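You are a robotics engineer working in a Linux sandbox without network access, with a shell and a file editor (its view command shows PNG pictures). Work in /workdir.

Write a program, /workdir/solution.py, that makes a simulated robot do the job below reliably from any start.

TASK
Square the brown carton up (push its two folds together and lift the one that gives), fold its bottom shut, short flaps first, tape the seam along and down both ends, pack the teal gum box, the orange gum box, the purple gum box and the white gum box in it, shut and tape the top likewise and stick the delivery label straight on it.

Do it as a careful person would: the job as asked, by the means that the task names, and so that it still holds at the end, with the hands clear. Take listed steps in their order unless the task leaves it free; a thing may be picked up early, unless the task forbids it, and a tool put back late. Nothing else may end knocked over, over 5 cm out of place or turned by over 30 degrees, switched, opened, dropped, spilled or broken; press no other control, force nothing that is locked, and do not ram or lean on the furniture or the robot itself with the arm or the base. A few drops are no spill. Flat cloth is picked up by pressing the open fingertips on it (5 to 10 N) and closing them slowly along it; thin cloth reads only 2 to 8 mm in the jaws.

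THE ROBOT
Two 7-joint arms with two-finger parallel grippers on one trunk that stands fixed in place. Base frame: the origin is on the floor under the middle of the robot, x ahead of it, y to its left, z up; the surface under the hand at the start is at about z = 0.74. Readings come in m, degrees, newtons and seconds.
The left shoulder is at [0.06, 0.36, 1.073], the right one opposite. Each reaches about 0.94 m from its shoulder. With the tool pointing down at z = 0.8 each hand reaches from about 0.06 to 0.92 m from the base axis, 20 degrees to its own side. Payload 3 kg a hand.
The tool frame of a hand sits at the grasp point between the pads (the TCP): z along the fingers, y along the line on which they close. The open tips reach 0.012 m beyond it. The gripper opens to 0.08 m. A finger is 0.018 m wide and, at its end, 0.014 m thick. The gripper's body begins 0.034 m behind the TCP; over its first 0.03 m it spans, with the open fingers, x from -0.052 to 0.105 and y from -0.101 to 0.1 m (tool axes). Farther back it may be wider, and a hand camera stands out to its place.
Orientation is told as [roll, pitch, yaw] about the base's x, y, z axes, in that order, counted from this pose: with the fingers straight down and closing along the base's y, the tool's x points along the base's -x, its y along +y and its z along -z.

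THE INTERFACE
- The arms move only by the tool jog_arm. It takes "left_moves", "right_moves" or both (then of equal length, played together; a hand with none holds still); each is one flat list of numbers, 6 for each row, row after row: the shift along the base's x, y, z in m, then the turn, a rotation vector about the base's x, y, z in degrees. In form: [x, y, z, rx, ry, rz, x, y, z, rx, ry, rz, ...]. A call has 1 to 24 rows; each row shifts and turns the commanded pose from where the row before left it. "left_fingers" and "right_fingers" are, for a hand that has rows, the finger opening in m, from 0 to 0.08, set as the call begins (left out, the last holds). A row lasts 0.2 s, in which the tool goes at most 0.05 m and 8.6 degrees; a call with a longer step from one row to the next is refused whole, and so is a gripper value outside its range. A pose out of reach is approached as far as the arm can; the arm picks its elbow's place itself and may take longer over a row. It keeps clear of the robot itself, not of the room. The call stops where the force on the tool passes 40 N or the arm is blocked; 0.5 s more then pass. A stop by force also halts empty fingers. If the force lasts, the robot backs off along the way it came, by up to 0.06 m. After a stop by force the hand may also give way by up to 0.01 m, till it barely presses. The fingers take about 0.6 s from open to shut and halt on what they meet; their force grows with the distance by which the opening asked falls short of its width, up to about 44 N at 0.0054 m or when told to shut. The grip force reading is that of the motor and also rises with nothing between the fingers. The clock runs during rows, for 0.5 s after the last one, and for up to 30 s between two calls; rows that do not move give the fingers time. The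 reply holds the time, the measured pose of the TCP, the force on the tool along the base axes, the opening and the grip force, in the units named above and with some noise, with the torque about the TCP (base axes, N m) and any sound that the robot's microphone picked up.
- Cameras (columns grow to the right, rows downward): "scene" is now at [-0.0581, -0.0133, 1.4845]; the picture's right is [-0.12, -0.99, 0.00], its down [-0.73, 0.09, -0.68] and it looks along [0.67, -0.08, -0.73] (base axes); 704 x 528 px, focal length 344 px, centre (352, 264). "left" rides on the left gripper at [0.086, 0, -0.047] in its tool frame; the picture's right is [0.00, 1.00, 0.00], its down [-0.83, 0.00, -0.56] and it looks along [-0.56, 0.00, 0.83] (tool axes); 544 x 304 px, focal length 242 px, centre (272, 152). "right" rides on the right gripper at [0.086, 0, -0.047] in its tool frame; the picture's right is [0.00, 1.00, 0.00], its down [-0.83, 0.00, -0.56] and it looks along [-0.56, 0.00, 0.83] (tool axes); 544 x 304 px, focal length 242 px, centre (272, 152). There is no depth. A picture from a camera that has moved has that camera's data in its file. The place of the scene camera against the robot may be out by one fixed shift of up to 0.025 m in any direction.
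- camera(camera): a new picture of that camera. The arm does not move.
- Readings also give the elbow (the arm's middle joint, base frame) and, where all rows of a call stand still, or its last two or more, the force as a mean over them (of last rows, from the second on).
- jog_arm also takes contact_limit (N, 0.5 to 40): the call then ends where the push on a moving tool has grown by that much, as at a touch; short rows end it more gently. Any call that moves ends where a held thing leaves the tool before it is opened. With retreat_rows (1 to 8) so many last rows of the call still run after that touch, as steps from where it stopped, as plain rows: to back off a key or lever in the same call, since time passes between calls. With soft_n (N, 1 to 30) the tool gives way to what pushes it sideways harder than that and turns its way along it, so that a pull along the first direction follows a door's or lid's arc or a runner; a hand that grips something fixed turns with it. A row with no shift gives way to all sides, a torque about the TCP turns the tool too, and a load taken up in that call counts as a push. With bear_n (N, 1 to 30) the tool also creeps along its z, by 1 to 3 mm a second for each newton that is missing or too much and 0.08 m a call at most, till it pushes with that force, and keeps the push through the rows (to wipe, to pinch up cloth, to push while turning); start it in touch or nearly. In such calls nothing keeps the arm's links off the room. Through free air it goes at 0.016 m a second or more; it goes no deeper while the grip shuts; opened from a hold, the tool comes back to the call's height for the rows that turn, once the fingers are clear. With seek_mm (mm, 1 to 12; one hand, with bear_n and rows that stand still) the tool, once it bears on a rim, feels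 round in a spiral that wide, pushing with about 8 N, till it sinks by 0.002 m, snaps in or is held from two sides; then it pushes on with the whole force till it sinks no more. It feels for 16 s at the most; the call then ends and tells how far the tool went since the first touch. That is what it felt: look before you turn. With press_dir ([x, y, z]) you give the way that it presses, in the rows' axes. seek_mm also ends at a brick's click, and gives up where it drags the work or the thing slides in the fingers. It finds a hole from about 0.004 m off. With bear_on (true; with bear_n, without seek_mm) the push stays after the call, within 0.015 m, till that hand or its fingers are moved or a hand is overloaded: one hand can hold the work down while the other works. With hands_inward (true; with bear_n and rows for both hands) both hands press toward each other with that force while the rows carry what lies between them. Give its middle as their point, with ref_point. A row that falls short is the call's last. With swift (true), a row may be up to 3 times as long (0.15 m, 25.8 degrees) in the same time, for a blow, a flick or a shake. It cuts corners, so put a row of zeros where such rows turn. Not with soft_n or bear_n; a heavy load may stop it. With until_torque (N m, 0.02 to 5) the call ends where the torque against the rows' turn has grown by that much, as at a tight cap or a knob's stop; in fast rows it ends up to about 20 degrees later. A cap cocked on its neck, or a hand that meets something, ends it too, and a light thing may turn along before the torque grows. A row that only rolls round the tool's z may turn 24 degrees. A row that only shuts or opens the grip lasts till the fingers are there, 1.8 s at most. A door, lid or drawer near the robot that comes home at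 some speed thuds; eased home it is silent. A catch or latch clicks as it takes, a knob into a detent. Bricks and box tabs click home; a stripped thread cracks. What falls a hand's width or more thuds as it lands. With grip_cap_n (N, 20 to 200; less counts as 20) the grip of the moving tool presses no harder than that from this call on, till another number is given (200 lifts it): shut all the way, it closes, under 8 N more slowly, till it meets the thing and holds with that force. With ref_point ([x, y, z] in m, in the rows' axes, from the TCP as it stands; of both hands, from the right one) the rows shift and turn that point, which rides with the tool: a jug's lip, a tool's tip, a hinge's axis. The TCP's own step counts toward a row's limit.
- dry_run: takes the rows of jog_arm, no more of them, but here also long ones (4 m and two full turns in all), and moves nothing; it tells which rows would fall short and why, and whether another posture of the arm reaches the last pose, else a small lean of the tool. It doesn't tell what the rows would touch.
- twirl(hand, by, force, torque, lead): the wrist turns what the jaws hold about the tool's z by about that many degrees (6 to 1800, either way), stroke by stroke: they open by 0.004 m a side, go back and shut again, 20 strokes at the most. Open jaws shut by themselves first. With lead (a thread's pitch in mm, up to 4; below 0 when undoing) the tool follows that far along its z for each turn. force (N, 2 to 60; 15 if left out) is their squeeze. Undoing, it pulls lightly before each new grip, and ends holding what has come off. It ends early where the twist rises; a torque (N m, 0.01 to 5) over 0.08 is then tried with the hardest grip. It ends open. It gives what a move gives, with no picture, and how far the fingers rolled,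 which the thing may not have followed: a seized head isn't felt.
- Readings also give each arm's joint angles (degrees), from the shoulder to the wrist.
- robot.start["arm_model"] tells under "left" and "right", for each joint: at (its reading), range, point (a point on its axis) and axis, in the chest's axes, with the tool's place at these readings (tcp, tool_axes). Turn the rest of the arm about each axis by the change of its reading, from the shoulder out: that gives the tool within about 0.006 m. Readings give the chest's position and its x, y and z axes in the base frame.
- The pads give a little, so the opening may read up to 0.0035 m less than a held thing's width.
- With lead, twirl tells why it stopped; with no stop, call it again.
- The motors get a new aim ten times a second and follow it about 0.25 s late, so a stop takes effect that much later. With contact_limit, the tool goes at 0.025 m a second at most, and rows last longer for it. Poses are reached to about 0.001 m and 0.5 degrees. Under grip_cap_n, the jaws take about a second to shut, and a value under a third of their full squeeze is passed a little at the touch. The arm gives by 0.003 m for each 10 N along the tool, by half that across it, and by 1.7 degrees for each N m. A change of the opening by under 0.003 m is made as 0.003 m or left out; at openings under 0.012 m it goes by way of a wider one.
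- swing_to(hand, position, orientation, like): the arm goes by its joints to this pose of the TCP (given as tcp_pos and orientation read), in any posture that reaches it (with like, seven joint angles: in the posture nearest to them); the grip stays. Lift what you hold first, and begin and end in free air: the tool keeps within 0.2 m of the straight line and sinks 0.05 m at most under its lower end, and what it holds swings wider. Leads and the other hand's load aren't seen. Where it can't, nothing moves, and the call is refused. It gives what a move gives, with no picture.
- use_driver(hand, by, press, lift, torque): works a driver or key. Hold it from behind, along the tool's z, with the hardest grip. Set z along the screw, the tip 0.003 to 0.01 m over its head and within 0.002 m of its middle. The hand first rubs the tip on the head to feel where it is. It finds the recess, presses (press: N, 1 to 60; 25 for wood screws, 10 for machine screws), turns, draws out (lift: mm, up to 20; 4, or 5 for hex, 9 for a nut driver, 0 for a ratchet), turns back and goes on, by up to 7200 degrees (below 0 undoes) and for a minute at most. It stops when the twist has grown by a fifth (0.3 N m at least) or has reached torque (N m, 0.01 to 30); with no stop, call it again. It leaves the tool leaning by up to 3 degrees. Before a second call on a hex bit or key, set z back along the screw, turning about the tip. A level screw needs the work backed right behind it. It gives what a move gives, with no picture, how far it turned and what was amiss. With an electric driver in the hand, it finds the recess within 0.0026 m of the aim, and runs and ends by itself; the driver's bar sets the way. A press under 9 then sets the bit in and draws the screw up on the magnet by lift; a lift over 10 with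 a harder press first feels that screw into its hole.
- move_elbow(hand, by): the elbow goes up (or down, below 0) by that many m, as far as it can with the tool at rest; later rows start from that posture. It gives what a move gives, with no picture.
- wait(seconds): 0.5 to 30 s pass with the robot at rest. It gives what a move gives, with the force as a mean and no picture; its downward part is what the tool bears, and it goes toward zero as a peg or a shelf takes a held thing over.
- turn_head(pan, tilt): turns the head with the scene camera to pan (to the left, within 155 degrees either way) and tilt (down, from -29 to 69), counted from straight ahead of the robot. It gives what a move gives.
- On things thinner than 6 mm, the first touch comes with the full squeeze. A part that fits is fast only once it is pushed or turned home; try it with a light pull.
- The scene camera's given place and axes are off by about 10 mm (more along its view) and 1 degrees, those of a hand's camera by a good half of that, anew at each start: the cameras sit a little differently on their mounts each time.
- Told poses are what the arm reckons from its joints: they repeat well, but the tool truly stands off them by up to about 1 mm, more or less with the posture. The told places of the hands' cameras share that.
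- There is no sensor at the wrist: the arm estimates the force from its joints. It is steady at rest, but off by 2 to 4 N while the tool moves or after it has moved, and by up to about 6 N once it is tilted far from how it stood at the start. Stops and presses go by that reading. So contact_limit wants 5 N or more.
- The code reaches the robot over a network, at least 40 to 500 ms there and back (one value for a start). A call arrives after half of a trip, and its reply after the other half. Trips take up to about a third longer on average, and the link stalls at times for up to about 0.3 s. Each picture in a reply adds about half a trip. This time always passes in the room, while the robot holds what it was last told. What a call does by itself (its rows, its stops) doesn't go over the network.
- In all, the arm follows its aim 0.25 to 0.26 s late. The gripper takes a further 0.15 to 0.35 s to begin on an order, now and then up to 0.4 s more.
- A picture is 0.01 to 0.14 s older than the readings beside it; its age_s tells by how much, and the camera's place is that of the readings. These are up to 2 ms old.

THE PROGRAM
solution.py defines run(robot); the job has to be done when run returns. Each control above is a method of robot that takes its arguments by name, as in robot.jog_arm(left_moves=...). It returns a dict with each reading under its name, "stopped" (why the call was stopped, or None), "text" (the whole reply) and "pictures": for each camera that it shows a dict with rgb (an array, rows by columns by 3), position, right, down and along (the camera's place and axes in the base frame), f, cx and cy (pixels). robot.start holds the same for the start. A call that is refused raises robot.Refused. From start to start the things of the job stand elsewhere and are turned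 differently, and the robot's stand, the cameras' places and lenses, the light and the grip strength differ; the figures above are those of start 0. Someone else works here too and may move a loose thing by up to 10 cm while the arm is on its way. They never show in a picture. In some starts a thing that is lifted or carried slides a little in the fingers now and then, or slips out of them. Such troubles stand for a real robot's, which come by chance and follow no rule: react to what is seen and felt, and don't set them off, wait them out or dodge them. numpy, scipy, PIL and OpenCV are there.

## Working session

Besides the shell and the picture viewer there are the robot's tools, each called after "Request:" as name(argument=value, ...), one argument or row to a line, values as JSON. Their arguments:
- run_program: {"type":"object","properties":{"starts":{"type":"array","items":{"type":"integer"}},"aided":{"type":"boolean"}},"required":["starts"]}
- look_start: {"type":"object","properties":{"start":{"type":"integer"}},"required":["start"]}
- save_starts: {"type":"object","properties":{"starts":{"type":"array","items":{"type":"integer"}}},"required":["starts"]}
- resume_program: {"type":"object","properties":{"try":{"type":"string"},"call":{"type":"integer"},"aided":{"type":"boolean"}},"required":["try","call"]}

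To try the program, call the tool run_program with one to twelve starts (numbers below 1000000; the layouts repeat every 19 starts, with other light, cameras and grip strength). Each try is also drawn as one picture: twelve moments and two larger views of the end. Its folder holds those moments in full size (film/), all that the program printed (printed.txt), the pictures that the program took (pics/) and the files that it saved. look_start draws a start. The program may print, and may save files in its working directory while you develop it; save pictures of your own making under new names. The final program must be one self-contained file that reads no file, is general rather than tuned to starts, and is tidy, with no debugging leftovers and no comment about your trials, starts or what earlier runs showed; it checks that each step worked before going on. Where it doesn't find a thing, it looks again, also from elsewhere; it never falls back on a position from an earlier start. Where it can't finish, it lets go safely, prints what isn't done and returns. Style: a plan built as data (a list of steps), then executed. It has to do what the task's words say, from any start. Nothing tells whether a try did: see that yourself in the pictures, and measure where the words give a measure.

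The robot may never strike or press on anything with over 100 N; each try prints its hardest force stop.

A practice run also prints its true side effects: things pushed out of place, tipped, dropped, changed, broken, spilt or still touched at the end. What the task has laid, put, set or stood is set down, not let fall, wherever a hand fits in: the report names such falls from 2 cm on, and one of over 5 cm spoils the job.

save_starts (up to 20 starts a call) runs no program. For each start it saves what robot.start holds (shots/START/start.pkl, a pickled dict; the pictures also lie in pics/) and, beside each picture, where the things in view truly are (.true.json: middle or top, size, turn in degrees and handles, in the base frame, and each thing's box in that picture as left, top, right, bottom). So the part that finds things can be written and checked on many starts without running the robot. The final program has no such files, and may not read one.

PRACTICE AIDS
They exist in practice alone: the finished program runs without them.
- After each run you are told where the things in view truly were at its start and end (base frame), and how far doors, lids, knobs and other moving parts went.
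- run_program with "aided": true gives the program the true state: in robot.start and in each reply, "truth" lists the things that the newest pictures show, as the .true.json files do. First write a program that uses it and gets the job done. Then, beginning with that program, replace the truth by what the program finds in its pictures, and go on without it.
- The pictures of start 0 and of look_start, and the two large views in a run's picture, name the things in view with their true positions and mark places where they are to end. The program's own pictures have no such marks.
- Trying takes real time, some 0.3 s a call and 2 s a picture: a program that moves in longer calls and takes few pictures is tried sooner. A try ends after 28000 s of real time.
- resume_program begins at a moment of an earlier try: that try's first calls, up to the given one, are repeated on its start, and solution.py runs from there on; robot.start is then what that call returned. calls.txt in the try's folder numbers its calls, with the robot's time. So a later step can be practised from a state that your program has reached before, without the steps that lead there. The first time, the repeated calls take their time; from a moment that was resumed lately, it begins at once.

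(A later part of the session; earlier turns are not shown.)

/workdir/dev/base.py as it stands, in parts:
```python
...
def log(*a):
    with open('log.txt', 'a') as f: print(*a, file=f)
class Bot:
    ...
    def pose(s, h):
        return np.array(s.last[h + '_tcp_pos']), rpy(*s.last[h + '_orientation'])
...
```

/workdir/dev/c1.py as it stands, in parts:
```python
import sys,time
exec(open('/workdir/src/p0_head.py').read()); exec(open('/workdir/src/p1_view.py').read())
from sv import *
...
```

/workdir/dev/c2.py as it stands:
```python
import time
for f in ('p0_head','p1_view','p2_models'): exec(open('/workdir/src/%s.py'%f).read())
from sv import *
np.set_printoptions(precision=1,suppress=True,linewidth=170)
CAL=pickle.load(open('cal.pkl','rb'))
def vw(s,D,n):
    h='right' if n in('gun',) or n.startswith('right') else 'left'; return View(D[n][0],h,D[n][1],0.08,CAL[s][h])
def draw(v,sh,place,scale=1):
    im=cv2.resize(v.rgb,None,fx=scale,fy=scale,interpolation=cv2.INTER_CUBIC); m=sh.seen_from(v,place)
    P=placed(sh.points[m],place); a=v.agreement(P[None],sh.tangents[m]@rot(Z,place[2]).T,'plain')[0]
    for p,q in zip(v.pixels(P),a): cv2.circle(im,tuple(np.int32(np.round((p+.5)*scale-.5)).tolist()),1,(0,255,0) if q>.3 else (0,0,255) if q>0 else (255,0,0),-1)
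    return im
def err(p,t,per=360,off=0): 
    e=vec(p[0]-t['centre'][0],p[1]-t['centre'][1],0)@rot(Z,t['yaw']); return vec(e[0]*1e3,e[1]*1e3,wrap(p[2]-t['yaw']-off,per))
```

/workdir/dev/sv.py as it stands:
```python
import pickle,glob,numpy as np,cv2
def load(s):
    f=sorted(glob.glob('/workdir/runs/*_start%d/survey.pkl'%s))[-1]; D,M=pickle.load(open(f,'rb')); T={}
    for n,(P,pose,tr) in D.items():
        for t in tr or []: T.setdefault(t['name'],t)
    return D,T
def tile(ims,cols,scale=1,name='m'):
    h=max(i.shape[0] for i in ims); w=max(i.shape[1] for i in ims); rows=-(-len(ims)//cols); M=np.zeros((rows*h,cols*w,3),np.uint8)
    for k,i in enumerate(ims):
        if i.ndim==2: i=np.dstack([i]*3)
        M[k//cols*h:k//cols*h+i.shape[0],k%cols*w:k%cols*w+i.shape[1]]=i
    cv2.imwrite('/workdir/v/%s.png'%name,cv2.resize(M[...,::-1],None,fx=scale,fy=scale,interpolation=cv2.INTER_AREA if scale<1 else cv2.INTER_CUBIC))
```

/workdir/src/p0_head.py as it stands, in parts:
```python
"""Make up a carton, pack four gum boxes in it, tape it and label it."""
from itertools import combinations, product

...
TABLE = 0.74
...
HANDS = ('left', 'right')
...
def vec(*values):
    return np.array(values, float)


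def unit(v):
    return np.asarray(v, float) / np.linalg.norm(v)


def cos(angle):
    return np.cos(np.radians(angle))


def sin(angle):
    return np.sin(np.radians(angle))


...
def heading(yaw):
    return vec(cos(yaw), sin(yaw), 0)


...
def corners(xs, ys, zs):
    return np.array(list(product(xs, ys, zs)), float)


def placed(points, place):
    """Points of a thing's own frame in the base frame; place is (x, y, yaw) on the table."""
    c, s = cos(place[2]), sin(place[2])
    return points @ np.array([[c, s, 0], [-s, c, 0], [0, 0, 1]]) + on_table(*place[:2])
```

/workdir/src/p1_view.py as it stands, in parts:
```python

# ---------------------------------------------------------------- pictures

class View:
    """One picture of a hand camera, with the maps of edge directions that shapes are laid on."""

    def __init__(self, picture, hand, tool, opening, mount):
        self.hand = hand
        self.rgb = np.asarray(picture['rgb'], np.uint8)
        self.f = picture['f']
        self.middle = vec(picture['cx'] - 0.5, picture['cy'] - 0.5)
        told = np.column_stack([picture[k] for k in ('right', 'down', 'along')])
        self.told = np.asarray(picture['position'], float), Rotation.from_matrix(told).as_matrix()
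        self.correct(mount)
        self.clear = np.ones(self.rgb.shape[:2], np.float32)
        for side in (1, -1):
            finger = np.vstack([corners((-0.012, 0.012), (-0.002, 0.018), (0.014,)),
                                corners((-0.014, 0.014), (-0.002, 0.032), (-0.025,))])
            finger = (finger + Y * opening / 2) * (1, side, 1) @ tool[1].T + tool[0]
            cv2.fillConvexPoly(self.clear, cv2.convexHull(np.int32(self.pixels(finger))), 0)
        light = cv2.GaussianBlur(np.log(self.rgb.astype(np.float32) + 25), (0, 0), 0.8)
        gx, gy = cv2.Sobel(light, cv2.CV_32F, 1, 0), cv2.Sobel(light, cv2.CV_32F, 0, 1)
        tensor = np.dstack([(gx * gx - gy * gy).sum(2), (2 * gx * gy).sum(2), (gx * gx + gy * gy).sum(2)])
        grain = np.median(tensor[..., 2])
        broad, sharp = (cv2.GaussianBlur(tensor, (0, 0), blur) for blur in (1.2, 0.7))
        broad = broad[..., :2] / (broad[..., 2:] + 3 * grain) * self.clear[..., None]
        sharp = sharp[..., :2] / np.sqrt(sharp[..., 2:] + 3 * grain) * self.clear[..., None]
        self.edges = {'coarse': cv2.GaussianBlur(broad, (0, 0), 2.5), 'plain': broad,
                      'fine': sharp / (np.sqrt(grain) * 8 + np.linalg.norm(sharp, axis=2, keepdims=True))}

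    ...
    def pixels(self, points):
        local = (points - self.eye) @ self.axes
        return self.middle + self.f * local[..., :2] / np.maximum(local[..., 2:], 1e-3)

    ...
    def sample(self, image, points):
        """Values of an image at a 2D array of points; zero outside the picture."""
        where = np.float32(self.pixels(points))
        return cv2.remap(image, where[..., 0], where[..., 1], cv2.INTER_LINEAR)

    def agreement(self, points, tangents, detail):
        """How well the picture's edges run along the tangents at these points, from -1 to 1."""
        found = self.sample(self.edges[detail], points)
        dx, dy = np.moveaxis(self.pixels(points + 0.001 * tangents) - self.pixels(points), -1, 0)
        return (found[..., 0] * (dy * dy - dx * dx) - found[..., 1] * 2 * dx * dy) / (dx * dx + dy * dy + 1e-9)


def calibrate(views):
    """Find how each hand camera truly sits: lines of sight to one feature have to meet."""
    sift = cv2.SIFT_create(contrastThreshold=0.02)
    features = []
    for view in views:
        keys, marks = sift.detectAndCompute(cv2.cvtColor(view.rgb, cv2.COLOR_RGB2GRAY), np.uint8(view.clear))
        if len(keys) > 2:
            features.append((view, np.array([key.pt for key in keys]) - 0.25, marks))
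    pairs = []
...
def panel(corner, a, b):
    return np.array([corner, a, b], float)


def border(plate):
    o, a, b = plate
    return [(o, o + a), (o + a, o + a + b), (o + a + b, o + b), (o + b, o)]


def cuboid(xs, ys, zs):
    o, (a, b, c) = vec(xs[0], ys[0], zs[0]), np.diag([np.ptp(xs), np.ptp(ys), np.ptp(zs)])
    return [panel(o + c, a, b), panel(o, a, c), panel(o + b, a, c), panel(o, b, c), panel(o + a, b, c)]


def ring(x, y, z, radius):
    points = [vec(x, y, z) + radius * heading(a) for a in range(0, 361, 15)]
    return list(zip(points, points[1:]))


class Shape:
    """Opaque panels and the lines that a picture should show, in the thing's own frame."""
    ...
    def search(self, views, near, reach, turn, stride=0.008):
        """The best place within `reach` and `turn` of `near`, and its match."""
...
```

```bash
cd /workdir
cd src; python3 - <<'E'
s=open('p1_view.py').read()
s=s.replace('''        light = cv2.GaussianBlur(np.log(self.rgb.astype(np.float32) + 25), (0, 0), 0.8)
''','''        self.colours = colour_masks(self.rgb, self.clear)
        light = cv2.GaussianBlur(np.log(self.rgb.astype(np.float32) + 25), (0, 0), 0.8)
''')
s=s.replace('''class View:''','''def colour_masks(rgb, clear):
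    """Sort the pixels by colour, taken against the bench and carton, which fill most of a picture."""
    light = np.log(cv2.GaussianBlur(rgb.astype(np.float32), (0, 0), 1) + 8)
    red, blue = light[..., 0] - light[..., 1], light[..., 2] - light[..., 1]
    brown = (clear > 0) & (red > 0.08) & (blue < -0.15)
    brown = brown if brown.mean() > 0.1 else clear > 0
    red, blue, level = (a - np.median(a[brown]) for a in (red, blue, light.mean(2)))
    grey = (blue > 0.18) & (abs(red + 0.24) < 0.2)
    masks = {'teal': (red < -0.55) & (blue < 0.45), 'orange': blue < -0.55, 'purple': (blue > 0.7) & (red > 0.15),
             'white': grey & (level > 0.15), 'grey': grey, 'dark': grey & (level < -0.1),
             'red': (red > 0.45) & (blue < 0.55), 'tape': (blue < -0.14) & (red > 0.05)}
    return {name: mask * clear for name, mask in masks.items()}


class View:''')
s=s.replace('''    def agreement(''','''    def relative(self, pose):
        """The same picture, with the frame `pose` taking the place of the table's."""
        other = copy(self)
        other.eye, other.axes = (self.eye - pose[0]) @ pose[1] + Z * TABLE, pose[1].T @ self.axes
        return other

    def agreement(''')
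s=s.replace('''def calibrate(views):''','''def share(views, colour, points):
    """For each point, the share of the views that show this colour there; nan where none sees it."""
    points = np.array(points, ndmin=3)
    seen = sum(view.sample(view.clear, points) for view in views)
    hits = sum(view.sample(view.colours[colour], points) for view in views)
    return np.where(seen > 0.5, hits / np.maximum(seen, 0.5), np.nan)


def coverage(views, colour, points):
    """How much of a patch shows this colour; zero if it is mostly out of sight."""
    found = share(views, colour, points)
    return np.nanmean(found) if np.isnan(found).mean() < 0.6 else 0.0


def blobs(views, colour, height, width):
    """Middles of patches of about this width and colour that lie at this height, best first."""
    found = np.nan_to_num(share(views, colour, GRID + Z * height))
    inner, outer = (ndimage.uniform_filter(found, round(k * width / CELL)) for k in (0.8, 2.5))
    score = inner - outer
    peaks = (score == ndimage.maximum_filter(score, 15)) & (score > 0.15)
    return GRID[peaks][np.argsort(-score[peaks])]


def calibrate(views):''')
s=s.replace('''# ---------------------------------------------------------------- pictures
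''','''# ---------------------------------------------------------------- pictures

CELL = 0.004
GRID = np.stack(np.meshgrid(np.arange(0.2, 1.05, CELL), np.arange(-0.8, 0.8, CELL), TABLE, indexing='ij'), -1)[:, :, 0]

''')
open('p1_view.py','w').write(s)
s=open('p0_head.py').read()
s=s.replace("from itertools","from copy import copy\nfrom itertools")
open('p0_head.py','w').write(s)
E
cat > p2_models.py <<'E'


# ---------------------------------------------------------------- the things of the job

HALF_LENGTH, HALF_WIDTH = 0.097, 0.0645     # to the middle of the carton's walls
BOARD, FLAP = 0.004, 0.0635
ON_LEGS, UPRIGHT = 0.1595, 0.098            # height of the upper long creases
BOX_RESTS = ((0.07, 0.045, 0.036), (0.07, 0.036, 0.045), (0.045, 0.036, 0.07))
GUN_GRIP, GUN_ROLLER = vec(-0.081, -0.028, 0.029), vec(0.1055, -0.06, 0.029)    # from the roll's axis
LABEL_HEIGHT, LABEL_TAB, LABEL_PANEL = 0.075, 0.026, 0.054


def flat_carton():
    """The folded carton; x starts in the middle of the lower long wall and runs to the fold that gives."""
    lines = []
    for x0, x1, z0, z1, crease in ((-0.094, 0.028, 0.008, 0.012, 0.043), (0.032, 0.219, 0.012, 0.008, 0.047)):
        lines += [((x0, y, z0), (x1, y, z1)) for y in (crease, -crease, crease + FLAP, -crease - FLAP)]
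    lines += [((x, -0.11, 0.006), (x, 0.11, 0.006)) for x in (-0.094, 0.22)]
    lines += [((x, s * 0.048, 0.01), (x, s * 0.108, 0.01)) for x in (0.028, 0.03, 0.032) for s in (1, -1)]
    return Shape(lines=lines, spacing=0.012)


def carton(upper=(0, 0), lower=(0, 0), corner=87, tilt=np.eye(3)):
    """The squared carton, x along it. upper and lower tell how far the (short, long) flaps are folded in."""
    long, short = X * HALF_LENGTH, heading(corner) * HALF_WIDTH
    panels = []
    for kind, (middle, half, crease) in enumerate(((long, short, 0.044), (short, long, 0.048))):
        for side in (1, -1):
            inward = unit(np.cross(Z, half))
            inward *= -np.sign(inward @ middle) * side
            panels.append(panel(side * middle - half - Z * crease, 2 * half, 2 * crease * Z))
            flap = half - unit(half) * 0.003
            for end, angle in ((Z, upper[kind]), (-Z, lower[kind])):
                panels.append(panel(side * middle - flap + end * crease, 2 * flap,
                                    FLAP * (end * cos(angle) + inward * sin(angle))))
    panels = np.array(panels) @ tilt.T
    panels[:, 0, 2] -= np.min([border(plate) for plate in panels], axis=(0, 1, 2))[2] - BOARD / 4
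    return Shape(panels, spacing=0.014)


def gum_box(size, base=0.0):
    sides = cuboid((-size[0] / 2, size[0] / 2), (-size[1] / 2, size[1] / 2), (base, base + size[2]))
    return Shape(sides[:1] if base else sides, spacing=0.005)


def tape_gun():
    handle = border(panel((-0.187, -0.0365, 0.043), X * 0.125, Y * 0.018))
    return Shape(lines=handle + ring(0, 0, 0.053, 0.054)[::2] + ring(0, 0, 0.053, 0.038)[::2]
                 + ring(*GUN_ROLLER[:2], 0.054, 0.0115)[::2], spacing=0.006)


def label(height):
    return Shape([panel((-0.04, -0.025, height), X * 0.08, Y * 0.05)], spacing=0.004)


def patch(xs, ys, zs):
    """Points spread over a rectangle or block."""
    return corners(*(np.unique(np.linspace(*np.broadcast_to(span, 2), 7)) for span in (xs, ys, zs)))


def best_views(views, point, count=3):
    """The nearest of the views that show the surroundings of a point."""
    around = patch((-0.03, 0.03), (-0.03, 0.03), 0)[None] + point
    good = [view for view in views if view.sample(view.clear, around).mean() > 0.7]
    return sorted(good, key=lambda view: np.linalg.norm(view.eye - point))[:count]


def find_box(views, colour, skip=lambda point: False):
    """Place and size of the gum box of this colour on the bench, or None."""
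    spots = [spot for spot in blobs(views, colour, 0.036, 0.045) if not skip(spot)][:3]
    best, enough = None, 0.4
    for size, spot in product(BOX_RESTS, spots):
        near = best_views(views, spot + Z * 0.036)
        if near and enough < 0.62:
            place, match = gum_box(size).search(near, vec(*spot[:2], 0), 0.02, 90, 0.005)
            top = placed(patch((-0.4, 0.4), (-0.4, 0.4), 1) * size, place)
            if match > enough and coverage(near, colour, top) > 0.4:
                best, enough = (place, size), match
    return best


def find_gun(views):
    for spot in blobs(views, 'red', 0.053, 0.07)[:2]:
        near = best_views(views, spot + Z * 0.053)
        if near:
            place, match = tape_gun().search(near, vec(*spot[:2], 0), 0.012, 180, 0.004)
            if match > 0.5 and coverage(near, 'red', placed(patch((-0.15, -0.07), -0.028, 0.045), place)) > 0.6:
                return place
    return None


def find_label(views):
    """Place of the label on its feeder, x pointing into the feeder, or None."""
    for spot in blobs(views, 'white', LABEL_HEIGHT, 0.05)[:6]:
        near = best_views(views, spot + Z * LABEL_HEIGHT)
        if near:
            place, match = label(LABEL_HEIGHT).search(near, vec(*spot[:2], 0), 0.025, 90, 0.005)
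            beside = np.vstack([patch((0, 0.04), (s * 0.032, s * 0.05), LABEL_HEIGHT) for s in (1, -1)])
            if match > 0.7 and coverage(near, 'dark', placed(beside, place)) > 0.7:
                return place
    return None


def standing_ground(views, boxes):
    """Distance from each cell of the bench to the feeder, leaflet and devices; below zero within them."""
    seen, hits = np.zeros((2, *GRID.shape[:2]))
    for view in views:
        clear = view.clear.copy()
        for place, size in boxes:
            outline = view.pixels(placed(corners((-0.55, 0.55), (-0.55, 0.55), (0, 1.05)) * size, place))
            cv2.fillConvexPoly(clear, cv2.convexHull(np.int32(outline)), 0)
        seen += view.sample(clear, GRID)
        hits += view.sample(view.colours['grey'] * clear, GRID)
    taken = (hits > 0.7 * seen) & (seen > 0.5) & (GRID[..., 0] > 0.55)
    taken = ndimage.binary_opening(ndimage.binary_closing(taken, iterations=2), np.ones((7, 7)))
    taken = np.maximum.accumulate(taken, axis=0)
    return CELL * (ndimage.distance_transform_edt(~taken) - ndimage.distance_transform_edt(taken))
E
cd ../dev; cat > c3.py <<'E'
exec(open('c2.py').read())
ims=[]
for s in range(10):
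    D,T=load(s); V=[vw(s,D,h+str(k)) for h in HANDS for k in range(4)]; t0=time.time()
    t=dict(T['red tape gun']); t['centre']=placed(vec(.036,.0096,0),(*t['centre'][:2],t['yaw']))
    g=find_gun(V); g2=find_gun([vw(s,D,'gun')]); l=find_label(V); l2=find_label([vw(s,D,'label')]); e=lambda p,*a: None if p is None else err(p,*a)
    print(s,'gun',e(g,t),e(g2,t),'label',e(l,T['delivery label'],360,90),e(l2,T['delivery label'],360,90),'%.1fs'%(time.time()-t0))
    o=[];B=[]; t0=time.time()
    for n in ('teal','orange','purple','white'):
        for VV in (V,[vw(s,D,n)]):
            b=find_box(VV,n); o+=[b and err(b[0],T[n+' gum box'],180,90), '' if not b or b[1]==BOX_RESTS[0] else 'TIP']
            if b and VV is V: B.append(b)
    print('   ',*o,'%.1fs'%(time.time()-t0))
    G=standing_ground(V,B); im=vw(s,D,'left3').sample(vw(s,D,'left3').rgb,GRID); im[abs(G)<.005]=(0,0,255); ims.append(im[::-1,::-1][:150,70:330])
tile(ims,4,1.6)
E
python3 c3.py
```

```text
0 gun [ 0.3  0.1 -0.5] None label None [-0.9 -0.4 -0. ] 2.1s
    [-0.7 -0.1 -1. ]  [-0.1  0.7 -0.7]  [-0.9 -0.2 -0.2]  [-1.  -0.4 -0.4]  [ 0.  -1.  -0.4]  [-0.1 -0.6 -0.8]  [-0.9 -0.3  1.4]  None  7.7s
1 gun [ 1.4  1.3 -0.4] [1.4 0.2 0.4] label [-0.3 -1.3  0.3] [ 0.6 -0.5  0.1] 1.4s
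    [0.4 0.3 0.2]  [-0.3  0.6  0.9]  [ 0.2 -0.4 -0.4]  [0.2 0.2 0.5]  [-0.1 -1.3 -0.5]  [ 0.7 -1.5 -0. ]  [-1.2 -0.2  0.1]  [-1.   0.1  0.1]  2.6s
2 gun [ 2.  -1.1  0.3] None label [-0.6  0.3  0.3] [-0.7  0.1  0.5] 1.5s
    [-0.7 -0.1 -0.1]  [-0.7 -0.2 -0.5]  [-0.2 -0.8  0.3]  [ 0.2 -0.7 -0.2]  [-0.3  0.8  0.6]  [-0.3  0.4  0.3]  [ 0.9 -0.4 -0. ]  [ 1.4 -0.2  0.7]  5.3s
3 gun [-0.  -0.7 -0.5] [ 0.4 -0.9  0. ] label [ 0.5 -0.4  0.2] [ 0.8 -0.5  0.4] 3.5s
    [ 1.  -0.8  0.9]  [ 0.3 -0.7 -0.6]  [-0.1 -0.4 -0.4]  [-0.   0.2 -0.5]  [ 0.9 -0.4  0.4]  [ 0.8 -0.3  0.6]  [-0.6  0.6  1.1]  [-0.1 -0.2  0.5]  8.6s
4 gun [ 0.3  2.  -0.3] None label [-0.9 -0.5 -0.6] [-0.5 -0.2 -0.4] 2.4s
    [ 0.8 -0.9 -0.1]  [ 1.1 -0.4  0.9]  [-1.2 -0.9  0.3]  [-0.6 -0.2 -0.3]  [ 0.8 -1.6  0.3]  [ 0.3 -0.3  0.5]  [-0.9 -1.3 -0.1]  [-0.8 -0.6  0.4]  2.2s
5 gun [ 1.3 -1.1 -0.5] None label [-0.2 -2.1  0.7] [ 1.6 -0.2  0.6] 1.8s
    [-1.9 -1.   0.6]  [-1.4 -1.   0.2]  [ 0.3 -1.6  0.7]  [1.2 0.3 0.1]  [1.  1.2 0.7]  [-0.3  1.5  0.3]  [-2.  -1.7  0.3]  [ 0.  -1.5  0.8]  6.2s
6 gun [-1.3  0.8 -0.2] None label [-0.1 -1.3 -0. ] [-0.2 -1.1 -0. ] 2.8s
    [-0.   1.   0.1]  [0.3 0.3 0.5]  [-0.5 -0.5 -0.4]  [-0.4 -0.7 -0.6]  [ 0.5 -1.3 -0.6]  [ 0.2  0.4 -0.1]  [ 0.4 -1.1 -0.4]  [ 0.1 -0.6 -1.6]  10.0s
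7 gun [-0.1  1.  -0.6] [-0.7  0.4 -0. ] label [-1.4 -2.  -0.5] [-1.4 -0.6 -0.2] 2.0s
    [ 3.  -0.   0.5]  [ 1.5 -0.4 -0.2]  [-1.7 -2.4 -0.1]  [-0.6 -0.5  0.2]  [-2.5 -1.4 -0.8]  [-1.6  0.5 -0.4]  [-1.1  0.5  1. ]  [-1.4  1.6  0.8]  4.7s
8 gun None None label [ 1.  -0.6 -0.1] [ 0.2 -0.9 -0. ] 2.3s
    [-0.3 -0.1  0.4]  [0.5 0.1 0.2]  [-0.4 -0.  -0.3]  [ 1.   0.1 -0.2]  [-1.2  0.4 -0.3]  [-1.4  0.5 -0.4]  [-0.6 -1.6 -0.8]  [-0.5  0.1 -0. ]  2.8s
9 gun None [ 1.2 -1.3  0.7] label [ 0.4 -0.4 -0.1] [0.5 0.  0.3] 2.1s
    [ 0.6 -0.5  0. ]  [0.7 0.3 0. ]  [-0.9 -1.   0.3]  [-0.4 -0.7  0.3]  [0.2 0.8 1.4]  [-1.   0.6  0.6]  [-1.1  0.8 -0.3]  [-1.3  0.3  0.1]  2.6s
```

View /workdir/v/m.png

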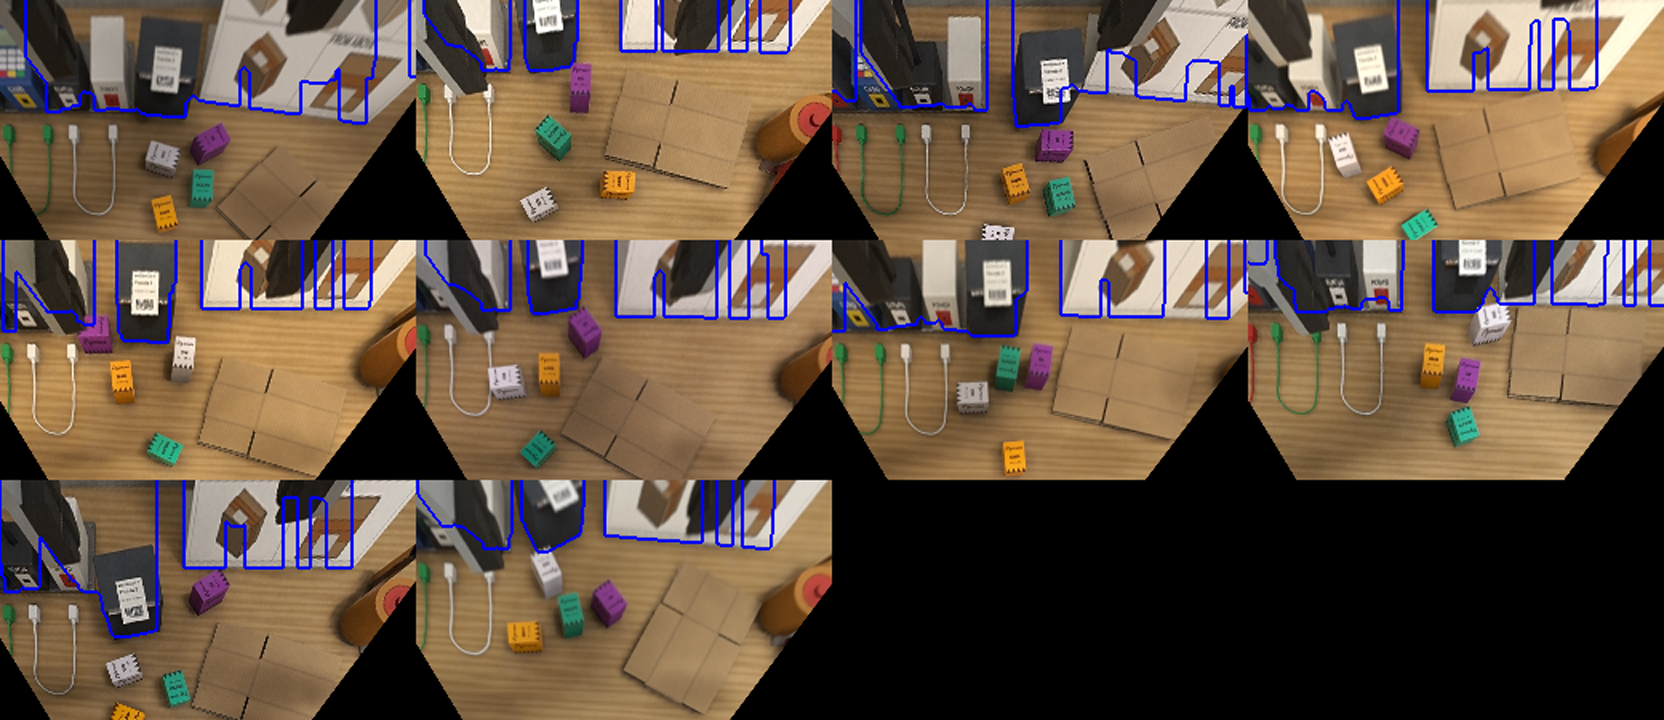

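```bash
cd /workdir; ls; ls src dev
```

```text
__pycache__
dev
pics
runs
shots
solution.py
src
start0
v
dev:
L
base.py
c1.py
c2.py
c3.py
c4.py
cal.pkl
e1.py
e10.py
e11.py
e12.py
e2.py
e3.py
e4.py
e5.py
e6.py
e7.py
e8.py
e9.py
fake.py
g1.py
g2.py
g3.py
g4.py
geo.py
kin.py
lay.py
mont.py
off.py
r10.py
r11.py
r12.py
r13.py
r14.py
r15.py
r16.py
r17.py
r18.py
r19.py
r20.py
r21.py
r22.py
r23.py
r24.py
r25.py
r26.py
r27.py
r28.py
r29.py
r8.py
r9.py
s1.py
s2.py
s3.py
s4.py
s5.py
s6.py
sv.py
t1.py
t2.py
t3.py
t4.py
t5.py
t6.py
t7.py
t8.py

src:
p0_head.py
p1_view.py
p2_models.py
```

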